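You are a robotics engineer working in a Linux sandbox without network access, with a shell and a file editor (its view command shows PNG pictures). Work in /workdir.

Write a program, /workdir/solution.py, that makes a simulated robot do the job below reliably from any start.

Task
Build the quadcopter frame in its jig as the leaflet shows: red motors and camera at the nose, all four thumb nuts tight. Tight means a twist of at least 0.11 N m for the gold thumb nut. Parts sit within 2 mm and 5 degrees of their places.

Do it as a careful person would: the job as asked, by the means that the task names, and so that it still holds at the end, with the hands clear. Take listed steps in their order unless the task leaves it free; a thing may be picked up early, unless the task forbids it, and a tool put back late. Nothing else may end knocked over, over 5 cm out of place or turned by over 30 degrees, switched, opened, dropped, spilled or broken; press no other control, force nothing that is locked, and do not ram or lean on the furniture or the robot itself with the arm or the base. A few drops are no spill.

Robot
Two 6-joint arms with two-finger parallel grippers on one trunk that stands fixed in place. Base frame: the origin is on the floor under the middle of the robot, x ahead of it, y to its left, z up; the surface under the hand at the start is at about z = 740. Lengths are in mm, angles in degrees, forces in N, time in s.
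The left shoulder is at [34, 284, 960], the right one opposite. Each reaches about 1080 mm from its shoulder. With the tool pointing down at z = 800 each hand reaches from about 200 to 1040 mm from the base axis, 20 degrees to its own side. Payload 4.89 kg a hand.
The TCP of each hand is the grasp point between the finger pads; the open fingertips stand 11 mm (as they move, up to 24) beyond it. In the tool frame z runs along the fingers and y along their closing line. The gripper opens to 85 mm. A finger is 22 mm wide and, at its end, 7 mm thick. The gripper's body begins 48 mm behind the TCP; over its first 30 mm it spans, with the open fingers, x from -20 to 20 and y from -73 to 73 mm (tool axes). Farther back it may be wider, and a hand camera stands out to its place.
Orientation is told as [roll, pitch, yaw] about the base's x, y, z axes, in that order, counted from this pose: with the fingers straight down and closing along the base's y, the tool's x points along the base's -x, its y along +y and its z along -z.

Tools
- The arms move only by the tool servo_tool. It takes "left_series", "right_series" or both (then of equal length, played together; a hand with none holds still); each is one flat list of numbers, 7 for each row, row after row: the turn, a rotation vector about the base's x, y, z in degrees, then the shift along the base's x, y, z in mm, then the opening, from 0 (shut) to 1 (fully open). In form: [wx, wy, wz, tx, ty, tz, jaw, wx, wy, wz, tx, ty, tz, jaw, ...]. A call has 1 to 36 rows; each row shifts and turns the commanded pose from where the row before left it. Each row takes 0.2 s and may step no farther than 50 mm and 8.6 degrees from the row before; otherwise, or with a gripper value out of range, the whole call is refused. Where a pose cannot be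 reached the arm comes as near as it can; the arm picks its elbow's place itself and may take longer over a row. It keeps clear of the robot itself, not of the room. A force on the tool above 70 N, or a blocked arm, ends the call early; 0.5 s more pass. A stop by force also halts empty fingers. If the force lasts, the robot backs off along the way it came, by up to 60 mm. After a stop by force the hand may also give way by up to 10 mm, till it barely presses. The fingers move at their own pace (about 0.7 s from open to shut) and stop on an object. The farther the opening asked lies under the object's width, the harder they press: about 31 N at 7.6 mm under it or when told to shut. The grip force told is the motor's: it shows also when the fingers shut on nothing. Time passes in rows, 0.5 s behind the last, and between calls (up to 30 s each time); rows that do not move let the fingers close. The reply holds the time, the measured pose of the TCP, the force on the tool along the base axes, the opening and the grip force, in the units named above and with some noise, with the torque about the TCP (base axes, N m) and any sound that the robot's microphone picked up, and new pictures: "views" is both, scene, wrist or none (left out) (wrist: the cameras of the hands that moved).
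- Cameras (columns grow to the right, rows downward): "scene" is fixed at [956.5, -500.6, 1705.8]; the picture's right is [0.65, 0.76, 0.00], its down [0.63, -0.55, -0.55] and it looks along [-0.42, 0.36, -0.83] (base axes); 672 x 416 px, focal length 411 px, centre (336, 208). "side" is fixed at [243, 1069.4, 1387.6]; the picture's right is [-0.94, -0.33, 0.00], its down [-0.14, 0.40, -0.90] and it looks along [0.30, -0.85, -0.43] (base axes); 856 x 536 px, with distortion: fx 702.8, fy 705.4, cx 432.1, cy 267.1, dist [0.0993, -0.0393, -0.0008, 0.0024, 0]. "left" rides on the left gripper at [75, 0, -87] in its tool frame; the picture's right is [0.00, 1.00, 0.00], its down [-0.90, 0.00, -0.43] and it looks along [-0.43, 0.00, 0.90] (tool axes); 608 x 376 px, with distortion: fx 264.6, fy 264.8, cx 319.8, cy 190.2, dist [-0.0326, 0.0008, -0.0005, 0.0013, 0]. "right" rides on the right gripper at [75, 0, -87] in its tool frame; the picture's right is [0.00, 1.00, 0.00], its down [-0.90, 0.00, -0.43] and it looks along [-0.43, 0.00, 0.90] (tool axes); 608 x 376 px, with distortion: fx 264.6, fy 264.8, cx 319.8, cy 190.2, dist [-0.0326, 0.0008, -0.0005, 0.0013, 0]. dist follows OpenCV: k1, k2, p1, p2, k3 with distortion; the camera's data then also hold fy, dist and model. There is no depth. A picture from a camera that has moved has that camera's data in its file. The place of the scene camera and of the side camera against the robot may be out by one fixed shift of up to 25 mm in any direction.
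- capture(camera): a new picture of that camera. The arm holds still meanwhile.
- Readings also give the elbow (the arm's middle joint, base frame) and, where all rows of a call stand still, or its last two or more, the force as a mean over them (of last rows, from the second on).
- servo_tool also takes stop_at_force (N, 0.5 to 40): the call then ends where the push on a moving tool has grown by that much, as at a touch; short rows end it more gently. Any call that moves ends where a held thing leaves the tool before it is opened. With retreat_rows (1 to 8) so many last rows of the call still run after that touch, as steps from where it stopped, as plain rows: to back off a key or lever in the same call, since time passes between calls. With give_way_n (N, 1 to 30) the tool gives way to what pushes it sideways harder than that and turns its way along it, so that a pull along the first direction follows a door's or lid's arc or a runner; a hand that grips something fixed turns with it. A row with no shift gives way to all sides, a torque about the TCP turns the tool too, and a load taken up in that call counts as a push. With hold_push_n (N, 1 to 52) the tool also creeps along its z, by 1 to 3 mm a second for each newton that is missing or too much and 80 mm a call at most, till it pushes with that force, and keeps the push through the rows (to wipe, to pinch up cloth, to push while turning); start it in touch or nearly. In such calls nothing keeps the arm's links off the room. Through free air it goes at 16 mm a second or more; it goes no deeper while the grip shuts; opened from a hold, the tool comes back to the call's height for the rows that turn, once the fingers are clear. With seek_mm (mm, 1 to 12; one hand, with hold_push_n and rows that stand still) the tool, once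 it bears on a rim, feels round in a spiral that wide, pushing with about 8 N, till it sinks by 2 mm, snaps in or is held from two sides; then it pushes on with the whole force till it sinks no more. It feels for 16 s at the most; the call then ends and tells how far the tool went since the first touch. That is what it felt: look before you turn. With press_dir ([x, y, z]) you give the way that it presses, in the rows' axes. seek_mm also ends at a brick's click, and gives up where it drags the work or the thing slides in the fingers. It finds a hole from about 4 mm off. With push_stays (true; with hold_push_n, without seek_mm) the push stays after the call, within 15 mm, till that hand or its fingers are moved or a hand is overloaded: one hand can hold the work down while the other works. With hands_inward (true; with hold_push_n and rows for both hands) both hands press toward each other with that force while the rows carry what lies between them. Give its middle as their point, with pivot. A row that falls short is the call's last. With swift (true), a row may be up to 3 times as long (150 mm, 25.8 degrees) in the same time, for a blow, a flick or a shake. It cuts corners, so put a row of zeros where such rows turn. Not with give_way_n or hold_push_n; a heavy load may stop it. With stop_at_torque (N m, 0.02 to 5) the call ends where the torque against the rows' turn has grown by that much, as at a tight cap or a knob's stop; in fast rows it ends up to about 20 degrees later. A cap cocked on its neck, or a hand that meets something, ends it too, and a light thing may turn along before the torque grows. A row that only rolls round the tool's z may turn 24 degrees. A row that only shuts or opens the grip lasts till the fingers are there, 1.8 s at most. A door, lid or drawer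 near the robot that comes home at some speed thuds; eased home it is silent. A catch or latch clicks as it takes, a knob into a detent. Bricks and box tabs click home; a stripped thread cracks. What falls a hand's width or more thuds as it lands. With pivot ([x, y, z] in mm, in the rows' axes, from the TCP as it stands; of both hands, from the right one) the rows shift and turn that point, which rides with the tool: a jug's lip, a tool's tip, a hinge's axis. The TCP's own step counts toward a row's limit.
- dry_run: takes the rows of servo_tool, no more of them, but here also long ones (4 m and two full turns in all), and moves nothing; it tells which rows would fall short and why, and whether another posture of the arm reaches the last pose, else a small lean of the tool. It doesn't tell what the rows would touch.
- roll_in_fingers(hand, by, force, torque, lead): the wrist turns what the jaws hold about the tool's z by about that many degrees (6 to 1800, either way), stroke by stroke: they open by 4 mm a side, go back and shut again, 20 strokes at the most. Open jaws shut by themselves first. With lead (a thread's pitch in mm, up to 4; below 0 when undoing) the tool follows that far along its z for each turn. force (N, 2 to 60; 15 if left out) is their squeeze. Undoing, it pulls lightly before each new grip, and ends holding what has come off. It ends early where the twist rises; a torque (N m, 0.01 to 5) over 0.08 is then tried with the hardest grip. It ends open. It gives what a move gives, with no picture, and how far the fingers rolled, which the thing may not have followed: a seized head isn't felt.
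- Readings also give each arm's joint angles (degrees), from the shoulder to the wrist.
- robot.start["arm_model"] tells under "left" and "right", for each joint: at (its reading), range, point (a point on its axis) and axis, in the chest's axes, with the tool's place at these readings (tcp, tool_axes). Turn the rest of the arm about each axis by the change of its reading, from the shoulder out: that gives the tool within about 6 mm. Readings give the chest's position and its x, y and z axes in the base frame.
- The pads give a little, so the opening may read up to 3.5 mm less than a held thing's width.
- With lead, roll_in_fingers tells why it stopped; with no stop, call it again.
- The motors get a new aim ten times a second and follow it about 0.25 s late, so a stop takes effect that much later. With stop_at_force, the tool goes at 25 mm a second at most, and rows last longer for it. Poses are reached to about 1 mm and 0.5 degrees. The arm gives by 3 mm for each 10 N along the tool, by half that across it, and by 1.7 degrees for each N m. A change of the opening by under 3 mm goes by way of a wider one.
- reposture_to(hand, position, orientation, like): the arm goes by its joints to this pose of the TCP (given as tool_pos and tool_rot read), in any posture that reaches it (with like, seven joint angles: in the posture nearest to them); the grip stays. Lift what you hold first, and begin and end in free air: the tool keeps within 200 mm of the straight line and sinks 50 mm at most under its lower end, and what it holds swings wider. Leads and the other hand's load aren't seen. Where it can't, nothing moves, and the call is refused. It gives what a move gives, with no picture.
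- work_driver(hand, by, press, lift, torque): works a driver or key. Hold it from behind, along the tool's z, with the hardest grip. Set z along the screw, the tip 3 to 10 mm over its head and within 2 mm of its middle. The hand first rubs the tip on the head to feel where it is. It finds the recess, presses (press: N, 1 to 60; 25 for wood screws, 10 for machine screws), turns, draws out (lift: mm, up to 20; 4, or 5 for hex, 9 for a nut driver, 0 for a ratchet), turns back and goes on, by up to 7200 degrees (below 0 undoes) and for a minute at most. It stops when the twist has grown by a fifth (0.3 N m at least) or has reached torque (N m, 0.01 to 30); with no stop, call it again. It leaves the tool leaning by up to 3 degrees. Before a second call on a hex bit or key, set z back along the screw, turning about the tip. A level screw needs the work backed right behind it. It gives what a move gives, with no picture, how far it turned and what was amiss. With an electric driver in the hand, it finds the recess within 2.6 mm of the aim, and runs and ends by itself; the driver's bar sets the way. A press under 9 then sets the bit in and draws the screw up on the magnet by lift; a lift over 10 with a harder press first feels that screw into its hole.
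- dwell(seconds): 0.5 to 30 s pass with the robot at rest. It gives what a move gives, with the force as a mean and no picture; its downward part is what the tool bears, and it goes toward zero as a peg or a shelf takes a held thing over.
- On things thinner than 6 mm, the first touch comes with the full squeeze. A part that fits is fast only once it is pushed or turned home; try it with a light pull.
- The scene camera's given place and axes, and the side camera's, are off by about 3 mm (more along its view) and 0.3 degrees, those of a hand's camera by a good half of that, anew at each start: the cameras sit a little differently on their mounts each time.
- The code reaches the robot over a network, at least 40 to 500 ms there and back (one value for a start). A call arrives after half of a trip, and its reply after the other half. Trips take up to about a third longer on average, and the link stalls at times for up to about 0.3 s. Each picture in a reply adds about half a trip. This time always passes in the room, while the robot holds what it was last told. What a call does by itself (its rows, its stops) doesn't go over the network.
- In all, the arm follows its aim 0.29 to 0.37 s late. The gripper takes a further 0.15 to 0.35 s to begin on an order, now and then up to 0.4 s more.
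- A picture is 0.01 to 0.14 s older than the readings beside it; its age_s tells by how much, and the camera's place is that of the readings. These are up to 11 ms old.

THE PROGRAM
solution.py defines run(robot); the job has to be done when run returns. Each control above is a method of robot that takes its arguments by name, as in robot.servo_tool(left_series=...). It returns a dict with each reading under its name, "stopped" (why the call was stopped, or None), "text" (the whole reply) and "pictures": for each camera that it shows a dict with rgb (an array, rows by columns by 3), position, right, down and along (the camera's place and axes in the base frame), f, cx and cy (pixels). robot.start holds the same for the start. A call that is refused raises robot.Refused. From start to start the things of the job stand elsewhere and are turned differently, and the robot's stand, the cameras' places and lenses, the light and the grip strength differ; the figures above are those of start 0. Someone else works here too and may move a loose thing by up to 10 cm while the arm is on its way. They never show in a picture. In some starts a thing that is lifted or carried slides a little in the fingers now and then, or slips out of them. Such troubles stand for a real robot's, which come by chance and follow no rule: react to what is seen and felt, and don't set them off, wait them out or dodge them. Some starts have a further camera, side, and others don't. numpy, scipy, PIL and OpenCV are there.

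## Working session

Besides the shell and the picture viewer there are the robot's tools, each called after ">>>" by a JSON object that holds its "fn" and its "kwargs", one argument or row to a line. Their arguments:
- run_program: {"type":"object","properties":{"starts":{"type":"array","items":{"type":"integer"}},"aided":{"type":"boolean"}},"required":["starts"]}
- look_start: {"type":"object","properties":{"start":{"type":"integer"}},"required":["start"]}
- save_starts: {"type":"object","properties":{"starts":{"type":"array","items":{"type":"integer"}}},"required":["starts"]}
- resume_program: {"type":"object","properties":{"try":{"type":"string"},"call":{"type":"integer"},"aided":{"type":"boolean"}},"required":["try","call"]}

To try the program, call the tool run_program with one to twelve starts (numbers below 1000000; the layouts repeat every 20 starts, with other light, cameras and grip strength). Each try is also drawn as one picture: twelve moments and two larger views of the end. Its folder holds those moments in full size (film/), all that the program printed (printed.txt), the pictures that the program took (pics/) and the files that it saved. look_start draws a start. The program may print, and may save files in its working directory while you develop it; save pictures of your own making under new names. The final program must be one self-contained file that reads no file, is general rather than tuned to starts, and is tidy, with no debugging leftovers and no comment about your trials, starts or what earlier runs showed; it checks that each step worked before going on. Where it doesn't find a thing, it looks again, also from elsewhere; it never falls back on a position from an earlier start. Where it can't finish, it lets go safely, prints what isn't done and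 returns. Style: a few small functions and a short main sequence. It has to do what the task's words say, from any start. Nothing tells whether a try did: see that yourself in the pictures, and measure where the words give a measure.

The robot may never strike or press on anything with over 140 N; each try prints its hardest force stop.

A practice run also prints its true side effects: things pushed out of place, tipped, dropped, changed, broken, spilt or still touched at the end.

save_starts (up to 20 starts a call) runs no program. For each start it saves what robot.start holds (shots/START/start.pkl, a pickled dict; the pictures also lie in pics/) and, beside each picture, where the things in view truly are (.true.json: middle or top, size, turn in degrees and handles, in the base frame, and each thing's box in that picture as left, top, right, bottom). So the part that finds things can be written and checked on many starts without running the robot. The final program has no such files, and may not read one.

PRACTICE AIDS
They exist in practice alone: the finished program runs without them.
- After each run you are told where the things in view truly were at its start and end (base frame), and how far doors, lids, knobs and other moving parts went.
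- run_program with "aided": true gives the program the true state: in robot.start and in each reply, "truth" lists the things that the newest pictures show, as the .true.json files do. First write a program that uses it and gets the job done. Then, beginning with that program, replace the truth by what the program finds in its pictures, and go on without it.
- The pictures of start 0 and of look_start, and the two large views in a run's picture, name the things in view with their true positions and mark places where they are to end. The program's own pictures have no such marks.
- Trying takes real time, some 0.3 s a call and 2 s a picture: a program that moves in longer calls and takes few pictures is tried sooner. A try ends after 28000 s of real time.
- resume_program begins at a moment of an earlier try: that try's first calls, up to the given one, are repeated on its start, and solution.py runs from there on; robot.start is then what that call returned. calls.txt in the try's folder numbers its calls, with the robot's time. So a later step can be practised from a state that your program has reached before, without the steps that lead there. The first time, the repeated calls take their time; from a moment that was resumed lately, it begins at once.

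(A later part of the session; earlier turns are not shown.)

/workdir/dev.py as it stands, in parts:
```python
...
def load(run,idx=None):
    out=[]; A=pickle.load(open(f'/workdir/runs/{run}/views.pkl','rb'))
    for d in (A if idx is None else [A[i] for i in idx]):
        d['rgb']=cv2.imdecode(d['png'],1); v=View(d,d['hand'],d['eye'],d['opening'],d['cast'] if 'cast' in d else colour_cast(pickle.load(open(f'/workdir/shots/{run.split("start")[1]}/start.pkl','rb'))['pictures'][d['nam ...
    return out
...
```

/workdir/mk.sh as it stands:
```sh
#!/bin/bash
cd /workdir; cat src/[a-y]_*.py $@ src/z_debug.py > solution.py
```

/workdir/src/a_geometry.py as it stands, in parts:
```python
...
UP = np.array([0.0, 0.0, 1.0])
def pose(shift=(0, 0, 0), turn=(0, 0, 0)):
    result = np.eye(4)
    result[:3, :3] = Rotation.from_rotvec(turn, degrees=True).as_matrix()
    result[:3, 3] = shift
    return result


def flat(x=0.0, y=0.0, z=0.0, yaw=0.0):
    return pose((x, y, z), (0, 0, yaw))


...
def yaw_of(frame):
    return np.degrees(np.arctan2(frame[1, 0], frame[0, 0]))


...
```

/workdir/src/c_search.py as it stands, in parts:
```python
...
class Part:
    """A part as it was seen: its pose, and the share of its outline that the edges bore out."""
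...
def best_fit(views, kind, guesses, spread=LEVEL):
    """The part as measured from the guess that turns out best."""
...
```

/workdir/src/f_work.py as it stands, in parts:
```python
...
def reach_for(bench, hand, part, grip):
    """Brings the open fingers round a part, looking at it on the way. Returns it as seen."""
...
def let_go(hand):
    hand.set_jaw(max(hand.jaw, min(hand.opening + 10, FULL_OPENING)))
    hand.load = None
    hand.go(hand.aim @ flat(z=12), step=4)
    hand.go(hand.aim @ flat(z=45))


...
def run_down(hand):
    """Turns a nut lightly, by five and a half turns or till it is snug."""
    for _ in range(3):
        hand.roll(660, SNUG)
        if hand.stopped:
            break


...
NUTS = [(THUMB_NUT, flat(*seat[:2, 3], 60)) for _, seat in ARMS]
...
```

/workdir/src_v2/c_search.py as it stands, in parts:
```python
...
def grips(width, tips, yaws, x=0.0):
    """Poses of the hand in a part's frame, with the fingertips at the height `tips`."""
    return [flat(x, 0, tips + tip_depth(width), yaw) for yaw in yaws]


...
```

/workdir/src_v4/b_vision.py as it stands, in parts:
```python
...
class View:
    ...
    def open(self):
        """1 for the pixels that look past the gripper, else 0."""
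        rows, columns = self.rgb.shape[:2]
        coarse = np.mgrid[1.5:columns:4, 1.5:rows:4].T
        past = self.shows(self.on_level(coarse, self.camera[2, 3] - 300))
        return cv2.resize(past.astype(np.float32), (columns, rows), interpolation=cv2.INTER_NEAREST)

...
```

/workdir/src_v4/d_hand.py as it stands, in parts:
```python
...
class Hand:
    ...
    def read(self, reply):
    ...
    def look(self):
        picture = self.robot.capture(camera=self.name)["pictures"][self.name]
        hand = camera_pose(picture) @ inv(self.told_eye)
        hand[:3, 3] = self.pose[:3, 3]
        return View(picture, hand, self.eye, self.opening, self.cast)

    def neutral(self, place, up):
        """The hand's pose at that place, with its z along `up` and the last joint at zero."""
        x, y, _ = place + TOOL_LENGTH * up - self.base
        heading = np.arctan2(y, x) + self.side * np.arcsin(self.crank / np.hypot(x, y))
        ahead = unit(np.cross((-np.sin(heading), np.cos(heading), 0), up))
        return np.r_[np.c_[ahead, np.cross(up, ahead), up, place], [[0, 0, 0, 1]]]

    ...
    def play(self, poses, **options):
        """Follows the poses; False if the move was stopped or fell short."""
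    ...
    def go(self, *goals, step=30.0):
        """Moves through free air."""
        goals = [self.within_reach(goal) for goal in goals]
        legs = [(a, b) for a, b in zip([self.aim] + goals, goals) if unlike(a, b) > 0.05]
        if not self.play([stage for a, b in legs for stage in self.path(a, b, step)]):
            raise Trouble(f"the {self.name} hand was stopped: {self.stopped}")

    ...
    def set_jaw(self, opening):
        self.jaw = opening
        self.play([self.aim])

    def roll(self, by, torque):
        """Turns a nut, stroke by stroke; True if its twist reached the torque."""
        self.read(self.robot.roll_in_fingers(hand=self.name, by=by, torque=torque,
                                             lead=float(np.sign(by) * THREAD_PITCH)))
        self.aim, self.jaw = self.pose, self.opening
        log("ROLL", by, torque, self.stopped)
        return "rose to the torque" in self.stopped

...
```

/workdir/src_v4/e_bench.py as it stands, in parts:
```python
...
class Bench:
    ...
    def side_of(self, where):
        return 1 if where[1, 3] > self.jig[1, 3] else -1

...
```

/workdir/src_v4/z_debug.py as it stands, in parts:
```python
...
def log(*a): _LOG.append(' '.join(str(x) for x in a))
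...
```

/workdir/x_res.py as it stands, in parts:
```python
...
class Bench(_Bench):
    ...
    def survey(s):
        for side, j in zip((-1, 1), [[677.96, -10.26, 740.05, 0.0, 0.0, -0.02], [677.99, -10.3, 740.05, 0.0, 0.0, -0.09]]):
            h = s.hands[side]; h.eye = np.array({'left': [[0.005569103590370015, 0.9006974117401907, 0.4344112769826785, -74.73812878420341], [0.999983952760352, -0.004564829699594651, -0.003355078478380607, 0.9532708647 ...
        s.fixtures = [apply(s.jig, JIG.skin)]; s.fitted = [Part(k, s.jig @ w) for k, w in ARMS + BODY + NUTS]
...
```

>>> {"fn": "resume_program", "kwargs": {
  "try": "023_start51",
  "call": 369,
  "aided": true
}}

```text
start 51: the program ran to its end; ended at 1696 s after 89 calls; force stops 0; side effects: none; picture: runs/026_start51/film.png
truly, at the start (base frame, mm): red motor arm middle [588.0, 180.0, 760.0], turned -148.0 degrees; red motor arm middle [652.0, -295.0, 760.0], turned -5.0 degrees; blue motor arm middle [640.0, -209.0, 760.0], turned 1.0 degrees; blue motor arm middle [606.0, 286.0, 760.0], turned 6.0 degrees; flight stack plate middle [585.0, 385.0, 751.0], turned -143.0 degrees; green camera mount middle [744.0, 360.0, 753.0], turned -128.0 degrees; orange tail mount middle [826.0, -206.0, 753.0], turned -117.0 degrees; top deck middle [715.0, -398.0, 756.0], turned -73.0 degrees; gold thumb nut middle [859.0, 440.0, 746.0], turned 89.0 degrees; gold thumb nut middle [817.0, 165.0, 746.0], turned 100.0 degrees; gold thumb nut middle [766.0, -312.0, 746.0], turned -68.0 degrees; gold thumb nut middle [639.0, -489.0, 746.0], turned 132.0 degrees; plate rest middle [715.0, -398.0, 747.0], turned -73.0 degrees; bottom plate middle [678.0, -10.0, 783.0], turned -90.0 degrees
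truly, at the end (base frame, mm): red motor arm middle [601.0, 58.0, 783.0], turned 130.0 degrees; red motor arm middle [599.0, -76.0, 783.0], turned -130.0 degrees; blue motor arm middle [755.0, -79.0, 783.0], turned -50.0 degrees; blue motor arm middle [756.0, 56.0, 783.0], turned 50.0 degrees; flight stack plate middle [678.0, -10.0, 780.0], turned -92.0 degrees; green camera mount middle [629.0, -9.0, 784.0], turned -92.0 degrees; orange tail mount middle [728.0, -12.0, 784.0], turned -92.0 degrees; top deck middle [678.0, -11.0, 799.0], turned -92.0 degrees; gold thumb nut middle [641.0, 11.0, 806.0], turned -45.0 degrees; gold thumb nut middle [717.0, 9.0, 806.0], turned 41.0 degrees; gold thumb nut middle [715.0, -31.0, 806.0], turned -106.0 degrees; gold thumb nut middle [639.0, -29.0, 806.0], turned 155.0 degrees; bottom plate middle [678.0, -10.0, 783.0], turned -92.0 degrees; leaflet middle [1029.0, 33.0, 873.0], turned -86.0 degrees; plate rest middle [715.0, -398.0, 747.0], turned -73.0 degrees
```

```bash
cd /workdir; f=$(ls -d runs/026*); find $f -name log.txt | xargs grep -h "EXP\|roll_" | cut -c1-330
```

```text
  #14 1312.2 l roll_  {'hand': 'left', 'by': 660, 'torque': 0.07, 'lead': 0.7} -> [640.6, 10.8, 827.5] [-0.2, 0.0, -50.3] F [-0.2, 0.3, 0.1] M [-0.01, -0.01, 0.05] w 22.9 0.1 the twist at the wrist rose to the torque asked for {'fingers rolled': 158.0, 'strokes': 3}
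EXP 1.0 snug 54.0 the twist at the wrist rose to the torque asked for 827.5
  #17 1330.4 l roll_  {'hand': 'left', 'by': 120, 'torque': 0.115, 'lead': 0.7} -> [640.6, 10.8, 825.6] [-0.1, -0.1, -102.9] F [0.2, 0.1, 0.1] M [-0.01, 0.0, 0.0] w 22.9 0.1 the twist at the wrist rose to the torque asked for {'fingers rolled': 42.0, 'strokes': 2}
EXP 1.0 0.115 19.0 the twist at the wrist rose to the torque asked for 825.6
  #19 1347.4 l roll_  {'hand': 'left', 'by': 120, 'torque': 0.15, 'lead': 0.7} -> [641.1, 11.0, 825.6] [0.1, 0.1, -162.7] F [0.9, -0.5, 0.1] M [0.01, -0.02, 0.0] w 22.9 0.0  {'fingers rolled': 120.0, 'strokes': 2}
EXP 1.0 0.15 -14.0  825.6
  #21 1371.8 l roll_  {'hand': 'left', 'by': 120, 'torque': 0.18, 'lead': 0.7} -> [640.4, 10.8, 825.6] [0.0, 0.2, -162.2] F [-0.2, 0.7, -0.7] M [0.02, -0.01, 0.06] w 22.2 0.0  {'fingers rolled': 120.0, 'strokes': 2}
EXP 1.0 0.18 -45.0  825.6
  #35 1411.8 l roll_  {'hand': 'left', 'by': 660, 'torque': 0.07, 'lead': 0.7} -> [716.3, 8.8, 827.0] [0.1, 0.0, -57.7] F [0.4, 0.2, 0.7] M [-0.02, -0.01, 0.0] w 22.8 0.0 the twist at the wrist rose to the torque asked for {'fingers rolled': 158.0, 'strokes': 3}
EXP 0.4 snug 90.0 the twist at the wrist rose to the torque asked for 827.0
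  #38 1430.2 l roll_  {'hand': 'left', 'by': 120, 'torque': 0.115, 'lead': 0.7} -> [716.6, 9.1, 825.6] [0.0, 0.0, -95.1] F [-1.2, 1.3, -0.5] M [-0.03, 0.0, 0.01] w 22.8 0.1 the twist at the wrist rose to the torque asked for {'fingers rolled': 51.0, 'strokes': 2}
EXP 0.4 0.115 73.0 the twist at the wrist rose to the torque asked for 825.6
  #40 1448.1 l roll_  {'hand': 'left', 'by': 120, 'torque': 0.15, 'lead': 0.7} -> [716.7, 8.6, 825.6] [0.0, -0.1, -154.7] F [-0.1, -0.7, 0.1] M [-0.01, 0.03, 0.01] w 22.2 0.1  {'fingers rolled': 120.0, 'strokes': 2}
EXP 0.4 0.15 53.0  825.6
  #42 1471.9 l roll_  {'hand': 'left', 'by': 120, 'torque': 0.18, 'lead': 0.7} -> [716.8, 8.7, 825.7] [-0.1, -0.1, -154.5] F [-0.5, -0.8, -0.5] M [-0.03, -0.01, -0.01] w 22.7 0.0  {'fingers rolled': 120.0, 'strokes': 2}
EXP 0.4 0.18 41.0  825.7
  #57 1517.5 r roll_  {'hand': 'right', 'by': 660, 'torque': 0.07, 'lead': 0.7} -> [639.4, -29.1, 828.0] [0.2, -0.1, -13.3] F [0.6, -0.3, -0.6] M [0.01, 0.02, 0.03] w 23.0 0.1 the twist at the wrist rose to the torque asked for {'fingers rolled': 159.0, 'strokes': 3}
EXP 1.6 snug 179.0 the twist at the wrist rose to the torque asked for 828.0
  #60 1534.5 r roll_  {'hand': 'right', 'by': 120, 'torque': 0.115, 'lead': 0.7} -> [639.5, -29.2, 826.6] [0.1, -0.2, -50.0] F [-0.3, -0.9, -0.2] M [0.0, 0.01, 0.03] w 23.0 0.1 the twist at the wrist rose to the torque asked for {'fingers rolled': 34.0, 'strokes': 2}
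EXP 1.6 0.115 163.0 the twist at the wrist rose to the torque asked for 826.6
  #62 1551.8 r roll_  {'hand': 'right', 'by': 120, 'torque': 0.15, 'lead': 0.7} -> [639.6, -28.6, 826.6] [0.0, 0.0, -109.6] F [0.6, -1.3, 0.3] M [-0.03, -0.02, -0.02] w 23.0 0.1  {'fingers rolled': 120.0, 'strokes': 2}
EXP 1.6 0.15 156.0  826.6
  #64 1576.6 r roll_  {'hand': 'right', 'by': 120, 'torque': 0.18, 'lead': 0.7} -> [639.3, -29.0, 826.8] [0.1, -0.1, -109.1] F [-0.3, -0.8, 0.3] M [0.0, 0.0, -0.02] w 23.0 0.1  {'fingers rolled': 120.0, 'strokes': 2}
EXP 1.6 0.18 155.0  826.8
  #78 1615.7 r roll_  {'hand': 'right', 'by': 660, 'torque': 0.07, 'lead': 0.7} -> [715.2, -31.2, 827.8] [0.1, -0.1, -10.6] F [-0.7, 0.5, -0.2] M [-0.01, 0.01, -0.02] w 22.7 0.1 the twist at the wrist rose to the torque asked for {'fingers rolled': 159.0, 'strokes': 3}
EXP 2.2 snug -86.0 the twist at the wrist rose to the torque asked for 827.8
  #81 1633.4 r roll_  {'hand': 'right', 'by': 120, 'torque': 0.115, 'lead': 0.7} -> [715.4, -31.4, 826.9] [0.0, -0.1, -40.2] F [-0.5, 0.3, 0.2] M [-0.02, 0.02, -0.01] w 22.7 0.1 the twist at the wrist rose to the torque asked for {'fingers rolled': 52.0, 'strokes': 2}
EXP 2.2 0.115 -99.0 the twist at the wrist rose to the torque asked for 826.9
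  #83 1662.6 r roll_  {'hand': 'right', 'by': 120, 'torque': 0.15, 'lead': 0.7} -> [715.6, -31.5, 827.1] [-0.1, -0.2, -39.7] F [0.5, -0.2, -0.5] M [-0.02, 0.03, 0.01] w 22.5 0.1  {'fingers rolled': 120.0, 'strokes': 4}
EXP 2.2 0.15 -103.0  827.1
  #85 1690.9 r roll_  {'hand': 'right', 'by': 120, 'torque': 0.18, 'lead': 0.7} -> [715.8, -31.8, 827.2] [-0.2, -0.3, -39.7] F [0.0, 0.1, -0.3] M [0.02, -0.04, 0.0] w 22.5 0.0  {'fingers rolled': 120.0, 'strokes': 4}
EXP 2.2 0.18 -106.0  827.2
```

```bash
cd /workdir && cat t24.py; python3 t24.py '023*' | cut -c1-250; python3 - <<'EOF'
import pickle
v=pickle.load(open('/workdir/runs/026_start51/views.pkl','rb'))
print([t for t in v[5]['truth'] if 'nut' in t['name']][:1])
EOF
```

```text
import glob,re,sys,numpy as np
rows=[]
for r in sorted(glob.glob(f'/workdir/runs/{sys.argv[1]}_*')):
    txt=open(r+'/log.txt').read(); L=txt.split('\n')
    g={h:[float(x) for x in re.findall(rf' {h} servo.* j0 .* w 1[45]\.\d ([\d.]+)',txt)] for h in 'lr'}
    o=[]
    for a,b in zip(L,L[1:]):
        if b.startswith('ROLL 120'):
            if 'rose' in b: o.append(a.split()[2]+b.split()[2][1:]+'@'+re.findall(r'-> \[[^\]]* ([\d.]+)\]',a)[0][2:])
            elif 'about' in b: o.append('~'+re.findall(r'about 0([\d.]+)',b)[0])
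    if o and g['l']: rows.append((np.median(g['l']+g['r']),r[14:],' '.join(o)))
for g,r,o in sorted(rows): print(f"{g:.1f}",r,o)
22.8 023_start40 ~.13 r.125@7.0 l.125@6.5 ~.14 ~.13 ~.10 ~.10 l.135@9.3 ~.12 r.12@6.7
23.0 023_start51 r.12@9.2 l.125@5.8 ~.11 ~.11 l.115@6.2 ~.13 ~.12 r.125@9.0
25.8 023_start41 r.125@7.5 l.125@7.9 l.125@8.9 r.135@8.4
25.8 023_start46 r.125@6.0 l.12@8.5 l.135@6.0 r.125@7.5
26.8 023_start49 r.125@7.2 l.125@7.4 l.125@6.5 ~.14 r.135@7.4
26.8 023_start50 r.125@7.0 l.125@7.3 l.125@7.4 r.12@6.6
27.8 023_start43 r.15@7.1 l.135@7.5 l.115@6.4 r.15@6.7
30.8 023_start47 r.15@6.9 l.15@6.7 l.135@7.2 r.15@7.5
30.9 023_start44 r.15@8.5 l.15@7.5 ~.16 l.15@7.5 r.15@7.3
33.8 023_start48 r.15@8.6 l.18@7.0 l.135@8.7 r.135@6.8
40.8 023_start45 r.18@8.0 l.15@8.4 l.15@7.0 r.18@8.6
41.9 023_start42 r.18@7.8 l.15@8.0 l.15@7.6 r.18@6.9
[{'name': 'gold thumb nut', 'centre': [641.0, 11.0, 806.0], 'size': [15.0, 15.0, 12.0], 'yaw': -45.0, 'tilt': 0, 'foot_top_z': [800.0, 812.0]}]
```

```bash
cd /workdir && for s in 42 45 48; do echo $s; grep -h "roll_" runs/023_start$s/log.txt | tail -22 | grep -v "'fingers rolled': 660" | sed -E "s/\{'hand': '[a-z]*', //; s/, 'lead': 0.7\} -> \[[0-9.-]*, [0-9.-]*, /  z/; s/\] \[.* w [0-9.]* [0-9.]*//; s/the twist at the wrist //; s/ to the torque asked for//" | cut -c1-170; done
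```

```text
42
  #467 1480.7 r roll_  'by': 660, 'torque': 0.07  z827.7 rose {'fingers rolled': 135.0, 'strokes': 3}
  #468 1499.7 r roll_  'by': 120, 'torque': 0.18  z827.8 rose {'fingers rolled': 69.0, 'strokes': 2}
  #496 1565.8 l roll_  'by': 660, 'torque': 0.07  z827.6 rose {'fingers rolled': 135.0, 'strokes': 3}
  #497 1577.3 l roll_  'by': 120, 'torque': 0.18  z827.6  {'fingers rolled': 120.0, 'strokes': 2}
  #498 1596.2 l roll_  'by': 120, 'torque': 0.15  z828.0 rose {'fingers rolled': 1.0, 'strokes': 2}
  #511 1634.7 l roll_  'by': 660, 'torque': 0.07  z827.7 rose {'fingers rolled': 161.0, 'strokes': 3}
  #512 1655.4 l roll_  'by': 120, 'torque': 0.18  z827.5  {'fingers rolled': 120.0, 'strokes': 3}
  #513 1667.6 l roll_  'by': 120, 'torque': 0.15  z827.6 rose {'fingers rolled': 1.0, 'strokes': 2}
  #527 1712.3 r roll_  'by': 660, 'torque': 0.07  z826.8 rose {'fingers rolled': 161.0, 'strokes': 3}
  #528 1727.8 r roll_  'by': 120, 'torque': 0.18  z826.9 rose {'fingers rolled': 40.0, 'strokes': 2}
45
  #398 1372.0 r roll_  'by': 660, 'torque': 0.07  z827.8 rose {'fingers rolled': 157.0, 'strokes': 3}
  #399 1388.7 r roll_  'by': 120, 'torque': 0.18  z828.0 rose {'fingers rolled': 39.0, 'strokes': 2}
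  #427 1456.1 l roll_  'by': 660, 'torque': 0.07  z828.5 rose {'fingers rolled': 132.0, 'strokes': 3}
  #428 1466.8 l roll_  'by': 120, 'torque': 0.18  z828.4  {'fingers rolled': 120.0, 'strokes': 2}
  #429 1486.0 l roll_  'by': 120, 'torque': 0.15  z828.4 rose {'fingers rolled': 0.0, 'strokes': 2}
  #444 1528.4 l roll_  'by': 660, 'torque': 0.07  z827.0 rose {'fingers rolled': 183.0, 'strokes': 3}
  #445 1555.4 l roll_  'by': 120, 'torque': 0.18  z827.0  {'fingers rolled': 120.0, 'strokes': 4}
  #446 1568.4 l roll_  'by': 120, 'torque': 0.15  z827.0 rose {'fingers rolled': 0.0, 'strokes': 2}
  #460 1612.6 r roll_  'by': 660, 'torque': 0.07  z828.5 rose {'fingers rolled': 157.0, 'strokes': 3}
  #461 1629.7 r roll_  'by': 120, 'torque': 0.18  z828.6 rose {'fingers rolled': 53.0, 'strokes': 2}
48
  #439 1442.5 r roll_  'by': 660, 'torque': 0.07  z828.4 rose {'fingers rolled': 159.0, 'strokes': 3}
  #440 1453.3 r roll_  'by': 120, 'torque': 0.18  z828.3  {'fingers rolled': 120.0, 'strokes': 2}
  #441 1474.2 r roll_  'by': 120, 'torque': 0.15  z828.6 rose {'fingers rolled': 16.0, 'strokes': 2}
  #481 1559.8 l roll_  'by': 660, 'torque': 0.07  z827.3 rose {'fingers rolled': 133.0, 'strokes': 3}
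  #482 1579.5 l roll_  'by': 120, 'torque': 0.18  z827.0 rose {'fingers rolled': 74.0, 'strokes': 2}
  #496 1619.3 l roll_  'by': 660, 'torque': 0.07  z828.6 rose {'fingers rolled': 185.0, 'strokes': 3}
  #497 1637.2 l roll_  'by': 120, 'torque': 0.18  z828.6  {'fingers rolled': 120.0, 'strokes': 3}
  #498 1672.9 l roll_  'by': 120, 'torque': 0.15  z828.6  {'fingers rolled': 120.0, 'strokes': 5}
  #499 1685.9 l roll_  'by': 120, 'torque': 0.135  z828.7 rose {'fingers rolled': 1.0, 'strokes': 2}
  #513 1729.7 r roll_  'by': 660, 'torque': 0.07  z827.5 rose {'fingers rolled': 185.0, 'strokes': 3}
  #514 1747.8 r roll_  'by': 120, 'torque': 0.18  z827.3  {'fingers rolled': 120.0, 'strokes': 3}
  #515 1775.5 r roll_  'by': 120, 'torque': 0.15  z826.9  {'fingers rolled': 120.0, 'strokes': 4}
  #516 1787.6 r roll_  'by': 120, 'torque': 0.135  z826.8 rose {'fingers rolled': 1.0, 'strokes': 2}
```

```bash
cd /workdir && cat > x_exp.py <<'EOF'


def run(robot):
    bench = Bench(robot); bench.survey()
    for (kind, seat), depths in zip(NUTS, ((1.0, 1.0), (3.5, 1.0))):
        hand = bench.hands[bench.side_of(bench.jig @ seat)]
        place = (hand.jig @ seat)[:3, 3]
        def note(label):
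            r = robot.dwell(seconds=1.0)
            hand.look()
            t = min((t for t in robot.truth if 'nut' in t['name']), key=lambda t: norm(np.array(t['centre'][:2]) - place[:2]))
            d = [t['yaw'] for t in robot.truth if 'top deck' in t['name']]
            log("EXP", label, 'nut', t['yaw'], d, 'hand', r['left_tool_rot'][2], 'M', r['left_wrist_torque'][2], 'F', r['left_ft_force'], 'w', r['left_width'], r['left_grasp_force'], 'z', r['left_tool_pos'][2])
        where = hand.neutral(place, UP) @ flat(yaw=150)
        part = reach_for(bench, hand, Part(kind, where), kind.grips[0])
        hand.roll(660, 0.04); note('snug')
        for tips in depths:
            part = best_fit([hand.look()], kind, [part.where])
            goal = flat(z=tips - 3.5) @ part.where @ kind.grips[0].where
            hand.go(goal); note('open'); hand.set_jaw(0); note('shut')
            for i in range(10):
                hand.play([hand.aim @ flat(yaw=-3 * (k + 1)) for k in range(3)])
                note(f"{tips} {i}")
            hand.set_jaw(26)
        let_go(hand)
EOF
./mk.sh x_res.py x_exp.py
```

```text
(no output)
```

>>> {"fn": "resume_program", "kwargs": {
  "try": "023_start51",
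  "call": 369,
  "aided": true
}}

```text
start 51: the program ran to its end; ended at 1515 s after 185 calls; force stops 0; side effects: none; picture: runs/027_start51/film.png
truly, at the start (base frame, mm): red motor arm middle [588.0, 180.0, 760.0], turned -148.0 degrees; red motor arm middle [652.0, -295.0, 760.0], turned -5.0 degrees; blue motor arm middle [640.0, -209.0, 760.0], turned 1.0 degrees; blue motor arm middle [606.0, 286.0, 760.0], turned 6.0 degrees; flight stack plate middle [585.0, 385.0, 751.0], turned -143.0 degrees; green camera mount middle [744.0, 360.0, 753.0], turned -128.0 degrees; orange tail mount middle [826.0, -206.0, 753.0], turned -117.0 degrees; top deck middle [715.0, -398.0, 756.0], turned -73.0 degrees; gold thumb nut middle [859.0, 440.0, 746.0], turned 89.0 degrees; gold thumb nut middle [817.0, 165.0, 746.0], turned 100.0 degrees; gold thumb nut middle [766.0, -312.0, 746.0], turned -68.0 degrees; gold thumb nut middle [639.0, -489.0, 746.0], turned 132.0 degrees; plate rest middle [715.0, -398.0, 747.0], turned -73.0 degrees; bottom plate middle [678.0, -10.0, 783.0], turned -90.0 degrees
truly, at the end (base frame, mm): red motor arm middle [601.0, 59.0, 783.0], turned 130.0 degrees; red motor arm middle [599.0, -76.0, 783.0], turned -130.0 degrees; blue motor arm middle [755.0, -79.0, 783.0], turned -50.0 degrees; blue motor arm middle [757.0, 56.0, 783.0], turned 50.0 degrees; flight stack plate middle [678.0, -10.0, 780.0], turned -92.0 degrees; green camera mount middle [629.0, -9.0, 784.0], turned -92.0 degrees; orange tail mount middle [728.0, -12.0, 784.0], turned -92.0 degrees; top deck middle [678.0, -11.0, 799.0], turned -92.0 degrees; gold thumb nut middle [641.0, 11.0, 806.0], turned -20.0 degrees; gold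 thumb nut middle [717.0, 9.0, 806.0], turned 66.0 degrees; gold thumb nut middle [715.0, -31.0, 806.0], turned 92.0 degrees; gold thumb nut middle [639.0, -29.0, 806.0], turned -1.0 degrees; bottom plate middle [678.0, -10.0, 783.0], turned -92.0 degrees; leaflet middle [1029.0, 33.0, 873.0], turned -86.0 degrees; plate rest middle [715.0, -398.0, 747.0], turned -73.0 degrees
```

```bash
cd /workdir; f=$(ls -d runs/027*); find $f -name log.txt | xargs grep -h "EXP\|Trace\|Error" | cut -c1-200
```

```text
EXP snug nut 76.0 [-91.0] hand 35.4 M -0.01 F [-0.2, 1.2, 0.4] w 22.7 0.0 z 827.5
EXP open nut 76.0 [-91.0] hand 125.7 M 0.01 F [0.1, -0.1, -0.2] w 22.7 0.0 z 825.7
EXP shut nut 76.0 [-91.0] hand 125.7 M 0.03 F [-1.1, 0.0, 0.6] w 14.9 22.9 z 825.7
EXP 1.0 0 nut 67.0 [-92.0] hand 116.9 M 0.06 F [1.3, 0.6, 0.1] w 14.9 22.7 z 825.7
EXP 1.0 1 nut 58.0 [-92.0] hand 107.8 M 0.02 F [-0.2, -0.3, 0.1] w 14.9 22.8 z 825.7
EXP 1.0 2 nut 49.0 [-92.0] hand 98.7 M 0.02 F [0.7, 0.3, -0.2] w 14.9 22.7 z 825.7
EXP 1.0 3 nut 40.0 [-92.0] hand 89.6 M 0.0 F [0.7, -0.2, -0.2] w 14.9 22.5 z 825.7
EXP 1.0 4 nut 39.0 [-92.0] hand 80.7 M 0.0 F [0.1, 0.5, -0.7] w 14.9 22.6 z 825.7
EXP 1.0 5 nut 38.0 [-92.0] hand 71.9 M 0.0 F [0.3, 0.5, 0.5] w 14.4 22.7 z 825.7
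EXP 1.0 6 nut 38.0 [-92.0] hand 62.9 M 0.1 F [-0.1, 0.8, 0.2] w 14.6 22.9 z 825.7
EXP 1.0 7 nut 37.0 [-92.0] hand 53.9 M 0.01 F [0.1, 0.9, 0.1] w 14.6 23.2 z 825.6
EXP 1.0 8 nut 35.0 [-92.0] hand 44.7 M 0.03 F [-1.0, 1.1, 0.3] w 14.3 23.2 z 825.6
EXP 1.0 9 nut 27.0 [-92.0] hand 35.8 M 0.04 F [-1.1, 0.9, -1.0] w 14.3 23.2 z 825.6
EXP open nut 26.0 [-92.0] hand 125.7 M -0.04 F [0.5, 0.3, 0.2] w 25.6 0.1 z 825.4
EXP shut nut 26.0 [-92.0] hand 125.7 M 0.01 F [-1.2, -1.4, -0.3] w 14.6 22.8 z 825.4
EXP 1.0 0 nut 21.0 [-92.0] hand 116.8 M 0.05 F [-0.2, -3.0, -0.6] w 14.3 22.9 z 825.4
EXP 1.0 1 nut 12.0 [-92.0] hand 107.8 M 0.04 F [-3.2, -3.7, -0.1] w 14.3 23.2 z 825.5
EXP 1.0 2 nut 3.0 [-92.0] hand 98.8 M 0.04 F [-2.0, -3.6, 0.3] w 14.3 22.2 z 825.5
EXP 1.0 3 nut -5.0 [-92.0] hand 89.8 M 0.02 F [-3.7, -4.2, -0.6] w 14.3 22.4 z 825.5
EXP 1.0 4 nut -9.0 [-92.0] hand 80.9 M 0.05 F [-3.9, 0.0, 0.2] w 14.3 22.5 z 825.5
EXP 1.0 5 nut -9.0 [-92.0] hand 71.9 M 0.03 F [0.1, 0.3, 0.3] w 14.6 22.3 z 825.4
EXP 1.0 6 nut -9.0 [-92.0] hand 62.7 M 0.04 F [-3.3, -0.5, 0.7] w 14.9 22.7 z 825.4
EXP 1.0 7 nut -9.0 [-92.0] hand 54.0 M 0.05 F [-1.0, -1.4, 0.3] w 14.9 23.0 z 825.4
EXP 1.0 8 nut -11.0 [-92.0] hand 44.5 M 0.02 F [-0.5, -0.3, 0.1] w 14.1 21.9 z 825.3
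EXP 1.0 9 nut -19.0 [-92.0] hand 35.8 M 0.06 F [-0.3, 0.3, -0.3] w 14.1 23.1 z 825.3
EXP snug nut 104.0 [-92.0] hand 19.6 M -0.03 F [0.0, 0.4, 0.7] w 22.8 0.0 z 828.4
EXP open nut 104.0 [-92.0] hand 128.0 M 0.03 F [-0.6, 0.1, -0.7] w 22.8 0.0 z 828.6
EXP shut nut 104.0 [-92.0] hand 128.0 M -0.01 F [0.5, 0.7, 0.4] w 14.9 22.8 z 828.7
EXP 3.5 0 nut 95.0 [-92.0] hand 119.0 M -0.02 F [0.1, 0.4, -0.6] w 14.9 23.1 z 828.6
EXP 3.5 1 nut 86.0 [-92.0] hand 110.0 M 0.05 F [0.1, -0.3, -0.8] w 14.9 23.0 z 828.6
EXP 3.5 2 nut 81.0 [-92.0] hand 100.8 M 0.04 F [-0.4, -0.4, -0.7] w 14.9 22.6 z 828.6
EXP 3.5 3 nut 79.0 [-92.0] hand 91.9 M -0.02 F [-0.2, 0.5, -0.2] w 14.5 22.9 z 828.6
EXP 3.5 4 nut 74.0 [-92.0] hand 83.0 M 0.01 F [0.0, 0.3, -0.4] w 14.5 23.1 z 828.6
EXP 3.5 5 nut 71.0 [-92.0] hand 73.9 M 0.02 F [0.4, 0.5, 0.9] w 14.6 22.9 z 828.6
EXP 3.5 6 nut 70.0 [-92.0] hand 64.9 M 0.01 F [0.2, 0.4, 0.4] w 14.6 22.5 z 828.5
EXP 3.5 7 nut 70.0 [-92.0] hand 55.9 M 0.01 F [0.4, 0.1, -0.3] w 14.4 22.5 z 828.5
EXP 3.5 8 nut 70.0 [-92.0] hand 46.8 M 0.02 F [-0.5, -0.8, 0.0] w 14.8 22.7 z 828.5
EXP 3.5 9 nut 70.0 [-92.0] hand 37.8 M 0.06 F [0.2, -0.4, -0.5] w 14.6 22.9 z 828.5
EXP open nut 70.0 [-92.0] hand 127.9 M -0.04 F [-0.2, -0.6, 0.1] w 25.7 0.0 z 826.0
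EXP shut nut 70.0 [-92.0] hand 127.9 M 0.05 F [1.2, 1.4, 1.0] w 14.3 23.0 z 826.1
EXP 1.0 0 nut 69.0 [-92.0] hand 118.8 M 0.04 F [-0.1, 1.0, -0.2] w 15.0 23.2 z 826.0
EXP 1.0 1 nut 69.0 [-92.0] hand 109.9 M 0.03 F [0.5, -0.1, 0.7] w 15.0 22.9 z 826.0
EXP 1.0 2 nut 69.0 [-92.0] hand 101.1 M 0.06 F [-0.2, -0.2, 0.1] w 14.5 22.9 z 826.0
EXP 1.0 3 nut 68.0 [-92.0] hand 92.1 M 0.04 F [-0.3, -0.2, 0.1] w 14.6 22.7 z 826.0
EXP 1.0 4 nut 68.0 [-92.0] hand 82.9 M 0.04 F [-0.7, 0.2, -0.6] w 14.6 22.9 z 825.9
EXP 1.0 5 nut 67.0 [-92.0] hand 73.8 M 0.03 F [0.0, 1.4, -0.1] w 14.6 23.2 z 825.9
EXP 1.0 6 nut 67.0 [-92.0] hand 65.0 M 0.01 F [0.6, -0.9, -0.4] w 14.6 23.0 z 825.9
EXP 1.0 7 nut 67.0 [-92.0] hand 55.9 M 0.08 F [0.4, -0.1, -0.1] w 14.6 22.9 z 825.9
EXP 1.0 8 nut 67.0 [-92.0] hand 46.9 M 0.05 F [-0.7, -0.2, 0.7] w 14.8 22.5 z 825.8
EXP 1.0 9 nut 66.0 [-92.0] hand 37.8 M 0.06 F [0.8, 0.2, 0.3] w 14.8 23.0 z 825.8
```

```bash
cd /workdir && python3 - <<'EOF'
import re
L=open('runs/027_start51/log.txt').read().split('\n')
m=None;o=[]
for l in L:
    if 'servo n3 ' in l and ' j0 ' in l: m=re.findall(r'M \[[^\]]*, ([-\d.]+)\]',l)[0]
    if l.startswith('EXP') and l[4].isdigit(): o.append(f"{l.split()[4][:-2]}:{m}")
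    elif l.startswith('EXP shut'): o.append('\n')
print(' '.join(o))
EOF
cat runs/026_start51/calls.txt | grep -i roll | sed -n 1,3p | cut -c1-400; ls runs/026_start51; grep -l "sound\|crack" runs/02[3-7]*/log.txt | head -3; grep -ho "'sound[^}]*}" runs/02[3-7]*/log.txt | sort | uniq -c
```

```text
 67:0.03 58:0.03 49:0.07 40:0.04 39:0.06 38:0.07 38:0.08 37:0.08 35:0.03 27:0.1 
 21:0.07 12:0.1 3:0.08 -5:0.08 -9:0.06 -9:0.07 -9:0.1 -9:0.07 -11:0.07 -19:0.1 
 95:0.07 86:0.07 81:0.08 79:0.08 74:0.12 71:0.05 70:0.06 70:0.06 70:0.08 70:0.09 
 69:0.09 69:0.07 69:0.03 68:0.09 68:0.11 67:0.15 67:0.04 67:0.08 67:0.1 66:0.09
268 557.2 s roll_in_fingers
269 606.0 s roll_in_fingers
270 657.6 s roll_in_fingers
calls.txt
film
film.png
log.txt
pics
printed.txt
solution.py
views.pkl
```

```bash
cd /workdir && cat > x_exp.py <<'EOF'


def run(robot):
    bench = Bench(robot); bench.survey()
    for index, count in ((0, 11), (2, 10), (0, 4)):
        kind, seat = NUTS[index]
        hand = bench.hands[bench.side_of(bench.jig @ seat)]
        place = (hand.jig @ seat)[:3, 3]
        def note(*label):
            view = hand.look()
            t = min((t for t in robot.truth if 'nut' in t['name']), key=lambda t: norm(np.array(t['centre'][:2]) - place[:2]))
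            log("EXP", index, 'nut', t['yaw'], *label)
            return view
        where = hand.neutral(place, UP) @ flat(yaw=90)
        part = reach_for(bench, hand, Part(kind, where), kind.grips[0])
        if count > 4: hand.roll(660, 0.04)
        view = note('snug')
        limit = 0.08
        goal = flat(z=-2.7) @ part.where @ kind.grips[0].where
        for _ in range(count):
            hand.go(goal); hand.set_jaw(0)
            hand.play([goal @ flat(yaw=-8 * (k + 1)) for k in range(11)], stop_at_torque=limit)
            said = (limit, hand.stopped[:70], round(yaw_of(inv(goal) @ hand.pose)), hand.pose[:3, 3] - place, hand.force, hand.opening)
            if hand.stopped: limit = round(limit + 0.02, 2)
            hand.set_jaw(24)
            note(*said)
        let_go(hand)
EOF
./mk.sh x_res.py x_exp.py; grep -A3 "EXP 0.4 snug" runs/026_start51/log.txt | cut -c1-220
```

```text
EXP 0.4 snug 90.0 the twist at the wrist rose to the torque asked for 827.0
  #37 1413.3 l servo n3 d[ 0.    0.   -2.21] j23 {'stop_at_force': 4} -> [716.4, 9.0, 825.3] [0.0, 0.0, -57.7] F [-0.8, 0.1, 2.0] M [0.01, 0.04, -0.04] w 22.8 0.0  
  #38 1430.2 l roll_  {'hand': 'left', 'by': 120, 'torque': 0.115, 'lead': 0.7} -> [716.6, 9.1, 825.6] [0.0, 0.0, -95.1] F [-1.2, 1.3, -0.5] M [-0.03, 0.0, 0.01] w 22.8 0.1 the twist at the wrist rose to the torque asked
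ROLL 120 0.115 the twist at the wrist rose to the torque asked for
```

>>> {"fn": "resume_program", "kwargs": {
  "try": "023_start51",
  "call": 369,
  "aided": true
}}

```text
start 51: the program ran to its end; ended at 1612 s after 172 calls; force stops 0; side effects: none; picture: runs/028_start51/film.png
truly, at the start (base frame, mm): red motor arm middle [588.0, 180.0, 760.0], turned -148.0 degrees; red motor arm middle [652.0, -295.0, 760.0], turned -5.0 degrees; blue motor arm middle [640.0, -209.0, 760.0], turned 1.0 degrees; blue motor arm middle [606.0, 286.0, 760.0], turned 6.0 degrees; flight stack plate middle [585.0, 385.0, 751.0], turned -143.0 degrees; green camera mount middle [744.0, 360.0, 753.0], turned -128.0 degrees; orange tail mount middle [826.0, -206.0, 753.0], turned -117.0 degrees; top deck middle [715.0, -398.0, 756.0], turned -73.0 degrees; gold thumb nut middle [859.0, 440.0, 746.0], turned 89.0 degrees; gold thumb nut middle [817.0, 165.0, 746.0], turned 100.0 degrees; gold thumb nut middle [766.0, -312.0, 746.0], turned -68.0 degrees; gold thumb nut middle [639.0, -489.0, 746.0], turned 132.0 degrees; plate rest middle [715.0, -398.0, 747.0], turned -73.0 degrees; bottom plate middle [678.0, -10.0, 783.0], turned -90.0 degrees
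truly, at the end (base frame, mm): red motor arm middle [601.0, 58.0, 783.0], turned 130.0 degrees; red motor arm middle [599.0, -76.0, 783.0], turned -130.0 degrees; blue motor arm middle [756.0, -78.0, 783.0], turned -49.0 degrees; blue motor arm middle [757.0, 56.0, 783.0], turned 50.0 degrees; flight stack plate middle [678.0, -10.0, 780.0], turned -92.0 degrees; green camera mount middle [629.0, -9.0, 784.0], turned -92.0 degrees; orange tail mount middle [728.0, -12.0, 784.0], turned -92.0 degrees; top deck middle [678.0, -11.0, 799.0], turned -92.0 degrees; gold thumb nut middle [641.0, 11.0, 806.0], turned -54.0 degrees; gold thumb nut middle [717.0, 9.0, 806.0], turned -92.0 degrees; gold thumb nut middle [715.0, -31.0, 806.0], turned 92.0 degrees; gold thumb nut middle [639.0, -29.0, 806.0], turned 150.0 degrees; bottom plate middle [678.0, -10.0, 783.0], turned -92.0 degrees; leaflet middle [1029.0, 33.0, 873.0], turned -86.0 degrees; plate rest middle [715.0, -398.0, 747.0], turned -73.0 degrees
```

```bash
cd /workdir; f=$(ls -d runs/028*); find $f -name log.txt | xargs grep -h "EXP\|Trace\|Error" | cut -c1-200
```

```text
EXP 0 nut 69.0 snug
EXP 0 nut 49.0 0.08 stopped in row 5 (left hand): the torque grew by the amount asked; the -29 [-0.22  0.74 25.55] [ 1.1 -0.9  1.6] 14.5
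EXP 0 nut 40.0 0.1 stopped in row 3 (left hand): the torque grew by the amount asked; the -10 [-0.22  0.64 25.75] [-0.5 -0.4  0.8] 14.9
EXP 0 nut 37.0 0.12 stopped in row 3 (left hand): the torque grew by the amount asked; the -17 [-0.32  0.64 25.75] [-0.7 -0.5 -0.3] 14.3
EXP 0 nut 5.0 0.14  -88 [ 0.28  1.14 25.65] [-0.2  1.9 -0.1] 14.8
EXP 0 nut -20.0 0.14  -88 [ 0.38  1.04 25.75] [0.7 4.6 0.1] 14.8
EXP 0 nut -40.0 0.14 stopped in row 8 (left hand): the torque grew by the amount asked; the -47 [-0.52  0.74 25.65] [-0.1 -0.6  0.4] 14.3
EXP 0 nut -50.0 0.16  -87 [-0.42  1.24 25.45] [ 0.6 -0.4  1. ] 14.9
EXP 0 nut -52.0 0.16  -87 [-0.42  1.34 25.45] [-0.4  0.9  1.6] 14.8
EXP 0 nut -51.0 0.16  -88 [-0.42  1.34 25.65] [0.6 0.1 1.8] 14.8
EXP 0 nut -53.0 0.16  -87 [-0.02  1.44 25.25] [-0.4  1.1  1. ] 14.3
EXP 0 nut -53.0 0.16  -87 [-0.12  1.64 25.25] [-0.9  1.   0.3] 14.3
EXP 2 nut -174.0 snug
EXP 2 nut 175.0 0.08 stopped in row 3 (right hand): the torque grew by the amount asked; th -13 [-0.75  1.65 25.65] [ 1.2 -0.6 -0.5] 14.8
EXP 2 nut 170.0 0.1 stopped in row 3 (right hand): the torque grew by the amount asked; th -13 [-0.55  1.75 25.75] [-0.3 -0.2 -0.3] 15.0
EXP 2 nut 161.0 0.12 stopped in row 5 (right hand): the torque grew by the amount asked; th -31 [-0.55  1.65 25.85] [-0.4  0.3  0.1] 14.5
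EXP 2 nut 157.0 0.14  -87 [-0.65  1.45 26.05] [-1.3 -0.8  0.9] 15.2
EXP 2 nut 156.0 0.14  -87 [-0.45  1.15 26.35] [ 0.4 -0.1 -0.1] 14.7
EXP 2 nut 155.0 0.14  -87 [-0.25  1.25 26.35] [ 0.6 -0.3  0.5] 14.8
EXP 2 nut 154.0 0.14  -87 [-0.45  1.15 26.05] [ 0.1  0.1 -0.7] 14.7
EXP 2 nut 153.0 0.14  -87 [-0.45  1.05 26.25] [0.  0.7 0.4] 14.4
EXP 2 nut 151.0 0.14  -88 [-0.35  1.15 25.95] [-1.4 -1.3 -0.6] 14.1
EXP 2 nut 150.0 0.14  -87 [-0.35  1.15 26.15] [-0.2  0.5  0.3] 14.3
EXP 0 nut -53.0 snug
EXP 0 nut -53.0 0.08 stopped in row 2 (left hand): the torque grew by the amount asked; the -1 [ 0.08  0.14 25.75] [ 0.1 -0.4  0.9] 15.0
EXP 0 nut -53.0 0.1 stopped in row 3 (left hand): the torque grew by the amount asked; the -3 [ 0.08  0.14 25.75] [ 0.7 -0.4 -0.3] 15.0
EXP 0 nut -53.0 0.12 stopped in row 3 (left hand): the torque grew by the amount asked; the -17 [-0.22  0.34 25.65] [-0.4  0.6  0.6] 14.5
EXP 0 nut -54.0 0.14  -88 [ 0.38  1.24 25.45] [2.7 3.8 0.6] 14.3
```

```bash
cd /workdir && cat sk.sh; bash sk.sh runs/024_start51 | cut -c1-2500; grep -n "SKEW" runs/024_start51/log.txt | wc -l; grep "SKEW" runs/024_start51/log.txt | head -40
```

```text
for r in $@; do echo "== $r"; sed 's/[][]/ /g' runs/$r/log.txt | awk '/^SKEW/{if($3>0){printf "%s%s %.1f", ($2=="f"?"\n":"; "), $2, $4} else printf ">%.1f", $4; if($NF<0.55) printf "(s%s)", $NF} /^ROLL 120.*rose/{printf " T%s", $3} /^END/{$1=$1; printf "\n%s", $0} END{print ""}'; done
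== runs/024_start51

87
SKEW f 65 -1.26 [ 0.34 -0.13 -1.26] 0.88
SKEW f 0 -0.97 [ 0.19  0.11 -0.97] 0.95
SKEW f 0 -0.41 [ 0.2  -0.04 -0.41] 0.95
SKEW f 0 -0.17 [ 0.17 -0.03 -0.17] 0.95
SKEW b 24 -0.45 [ 0.5  -0.37 -0.26] 0.69
SKEW b 0 -0.21 [-0.29 -0.41  0.  ] 0.51
SKEW b 0 -0.34 [-0.3  -0.25 -0.21] 0.52
SKEW b 0 0.52 [ 0.17 -0.31  0.68] 0.52
SKEW b 0 -0.25 [-0.14 -0.17 -0.16] 0.52
SKEW b 0 -0.05 [-0.08 -0.29  0.1 ] 0.5
SKEW r 24 0.06 [ 0.25 -0.4   0.26] 0.65
SKEW b 24 -0.37 [ 0.15 -0.49 -0.12] 0.74
SKEW r 24 0.43 [ 0.29 -0.2   0.53] 0.67
SKEW r 0 0.37 [-0.3  -0.37  0.55] 0.49
SKEW r 0 -0.37 [-0.16  0.7  -0.73] 0.48
SKEW r 0 -0.34 [-0.23  0.79 -0.74] 0.48
SKEW r 0 0.53 [-0.35 -0.56  0.81] 0.48
SKEW r 0 0.56 [-0.27 -0.47  0.8 ] 0.46
SKEW r 0 -0.9 [-0.69  0.32 -1.05] 0.5
SKEW r 0 0.38 [-0.22 -0.18  0.47] 0.51
SKEW r 0 -0.76 [-0.33  0.67 -1.09] 0.5
SKEW f 65 -0.27 [ 0.15 -0.22 -0.27] 0.85
SKEW b 24 -0.22 [ 0.67 -0.45  0.  ] 0.66
SKEW r 24 -0.15 [ 0.31 -0.   -0.15] 0.68
SKEW b 24 -0.5 [ 0.11 -0.69 -0.15] 0.7
SKEW b 0 0.38 [-0.47 -0.64  0.7 ] 0.57
SKEW b 0 -0.92 [-0.12  0.94 -1.4 ] 0.46
SKEW b 0 0.71 [-0.42 -0.18  0.8 ] 0.6
SKEW b 0 -0.08 [-0.84  0.61 -0.39] 0.5
SKEW r 24 0.2 [0.75 0.29 0.05] 0.7
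SKEW f 65 -0.13 [ 0.02 -0.17 -0.13] 0.87
SKEW b 24 -0.36 [ 0.47 -0.63 -0.04] 0.69
SKEW r 24 -0.14 [ 0.13 -0.26 -0.01] 0.69
SKEW b 24 -0.18 [ 0.54  0.16 -0.26] 0.7
SKEW r 24 0.23 [0.56 0.24 0.11] 0.72
SKEW f 65 -1.73 [ 0.27  0.07 -1.73] 0.85
SKEW f 0 -0.86 [ 0.45  0.63 -0.86] 0.94
SKEW f 0 -0.36 [ 0.42  0.8  -0.36] 0.94
SKEW f 0 -0.1 [ 0.38  0.72 -0.1 ] 0.93
SKEW b 24 -0.14 [-0.03 -0.08 -0.1 ] 0.66sed: can't read runs/runs/024_start51/log.txt: No such file or directory
```

```bash
cd /workdir && bash sk.sh 024_start51 | cut -c1-900; n=$(grep -n "SKEW r 0 0.37" runs/024_start51/log.txt | head -1 | cut -d: -f1); sed -n "$((n-6)),$((n+16))p" runs/024_start51/log.txt | grep -v view | cut -c1-190
```

```text
== 024_start51

f -1.3>-1.0>-0.4>-0.2; b -0.5>-0.2(s0.51)>-0.3(s0.52)>0.5(s0.52)>-0.2(s0.52)>-0.1(s0.5); r 0.1; b -0.4; r 0.4>0.4(s0.49)>-0.4(s0.48)>-0.3(s0.48)>0.5(s0.48)>0.6(s0.46)>-0.9(s0.5)>0.4(s0.51)>-0.8(s0.5)
f -0.3; b -0.2; r -0.1; b -0.5>0.4>-0.9(s0.46)>0.7>-0.1(s0.5); r 0.2
f -0.1; b -0.4; r -0.1; b -0.2; r 0.2 T0.125
f -1.7>-0.9>-0.4>-0.1; b -0.1; r -0.5>0.1(s0.47); b 0.1; r 0.4
f -0.1; b -0.1; r 0.1; b 0.1; r 0.3 T0.12 T0.115 T0.115
f -0.7>-0.6>-0.2; b -0.1; r 0.1; b 0.7>0.8(s0.54)>0.4>-0.6>-0.1(s0.51); r -0.3
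f -0.9>-0.9>0.0; b 0.6>0.7(s0.44); r 0.5>-0.2(s0.47)>0.2(s0.49); b 0.4; r 0.9>0.3(s0.5)>-0.0(s0.48)
f -0.8>-0.7>-0.3>0.1; b 0.6>-0.3>0.2(s0.53); r 0.1; b -0.1; r 0.3
f -0.5; b -0.3; r 0.1; b 0.1; r 0.2
END -0. 0.1 -0.5 -0.3 1.2 0.7 -0.7 1. 0.8 -0.5 0.7 0.5 -0.1 0.4 0.3
  #47 1355.2 l servo n4 d[ 0.  0. -5.] j24 {'stop_at_force': 6} -> [603.0, 54.7, 838.0] [-0.3, -0.1, 130.0] F [0.0, 0.1, -0.4] M [0.01, 0.02, -0.02] w 24.4 0.0  
  #48 1356.7 l servo n4 d[-0.04 -0.1  -4.9 ] j24 {'stop_at_force': 6} -> [602.6, 54.7, 833.3] [-0.3, -0.1, 130.0] F [-0.1, -0.1, 0.5] M [0.01, 0.03, -0.01] w 24.4 0.0  
  #49 1358.2 l servo n4 d[ 0.07 -0.26 -4.89] j24 {'stop_at_force': 6} -> [603.1, 54.4, 829.1] [0.2, -0.3, 130.0] F [0.7, -0.3, 0.9] M [-0.01, -0.02, 0.01] w 24.4 0.1  
  #50 1361.8 l servo n14 d[ -0.13  -0.07 -40.3 ] j24 {'stop_at_force': 4} -> [603.2, 54.1, 788.8] [0.2, -0.3, 129.9] F [-0.1, -0.8, 1.6] M [0.01, 0.0, -0.01] w 24.4 0.0  
  #51 1363.1 l servo n1 d[0. 0. 0.] j0  -> [602.8, 54.2, 788.7] [0.0, 0.3, 130.0] F [0.8, 0.1, -0.1] M [-0.11, -0.05, 0.02] w 13.1 23.2  
SKEW r 0 0.37 [-0.3  -0.37  0.55] 0.49
  #53 1364.4 l servo n1 d[0.29 0.24 0.  ] j0 {'stop_at_force': 8} -> [602.7, 54.3, 788.7] [0.0, 0.3, 129.5] F [-0.4, 0.5, 0.5] M [-0.04, -0.06, 0.02] w 13.1 21.8  
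SKEW r 0 -0.37 [-0.16  0.7  -0.73] 0.48
  #55 1365.5 l servo n1 d[-0.29 -0.24  0.  ] j0 {'stop_at_force': 8} -> [602.7, 54.2, 788.7] [0.0, 0.4, 129.5] F [0.9, -0.3, -0.1] M [0.01, -0.03, 0.01] w 13.1 22.7  
SKEW r 0 -0.34 [-0.23  0.79 -0.74] 0.48
  #57 1366.6 l servo n1 d[-0.27 -0.22  0.  ] j0 {'stop_at_force': 8} -> [602.8, 54.2, 788.6] [0.0, 0.4, 130.0] F [-0.4, -0.2, 0.4] M [0.07, 0.02, 0.01] w 12.8 22.6  
SKEW r 0 0.53 [-0.35 -0.56  0.81] 0.48
  #59 1367.9 l servo n2 d[0.41 0.34 0.  ] j0 {'stop_at_force': 8} -> [602.7, 54.2, 788.6] [0.0, 0.4, 130.0] F [0.3, 1.7, -0.2] M [-0.04, 0.01, 0.04] w 12.8 22.9  
SKEW r 0 0.56 [-0.27 -0.47  0.8 ] 0.46
  #61 1369.2 l servo n2 d[0.44 0.36 0.  ] j0 {'stop_at_force': 8} -> [603.6, 54.4, 788.6] [0.0, 0.4, 129.1] F [-1.6, -0.1, 0.2] M [0.07, 0.05, 0.03] w 12.8 22.8  
SKEW r 0 -0.9 [-0.69  0.32 -1.05] 0.5
  #63 1370.5 l servo n2 d[-0.7  -0.58  0.  ] j0 {'stop_at_force': 8} -> [602.8, 54.2, 788.8] [0.3, 0.3, 130.0] F [0.5, -0.1, 0.6] M [-0.04, -0.03, 0.01] w 12.8 22.6  
```

```bash
cd /workdir && cat > x_exp.py <<'EOF'


def run(robot):
    bench = Bench(robot); bench.survey()
    for index, torques in ((0, (0.18, 0.115)), (3, (0.18, 0.115)), (2, (0.18, 0.115)), (1, (0.18, 0.115)), (0, (0.1, 0.18)), (3, (0.1, 0.18))):
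        kind, seat = NUTS[index]
        hand = bench.hands[bench.side_of(bench.jig @ seat)]
        place = (hand.jig @ seat)[:3, 3]
        def note(label):
            hand.look()
            t = min((t for t in robot.truth if 'nut' in t['name']), key=lambda t: norm(np.array(t['centre'][:2]) - place[:2]))
            log("EXP", index, label, t['yaw'], hand.stopped[:110], round(hand.pose[2, 3], 1))
        where = hand.neutral(place, UP) @ flat(yaw=90)
        part = reach_for(bench, hand, Part(kind, where), kind.grips[0]); note('start')
        run_down(hand); note('snug')
        for tq in torques:
            hand.roll(120, tq); note(tq)
        let_go(hand)
EOF
./mk.sh x_res.py x_exp.py
```

```text
(no output)
```

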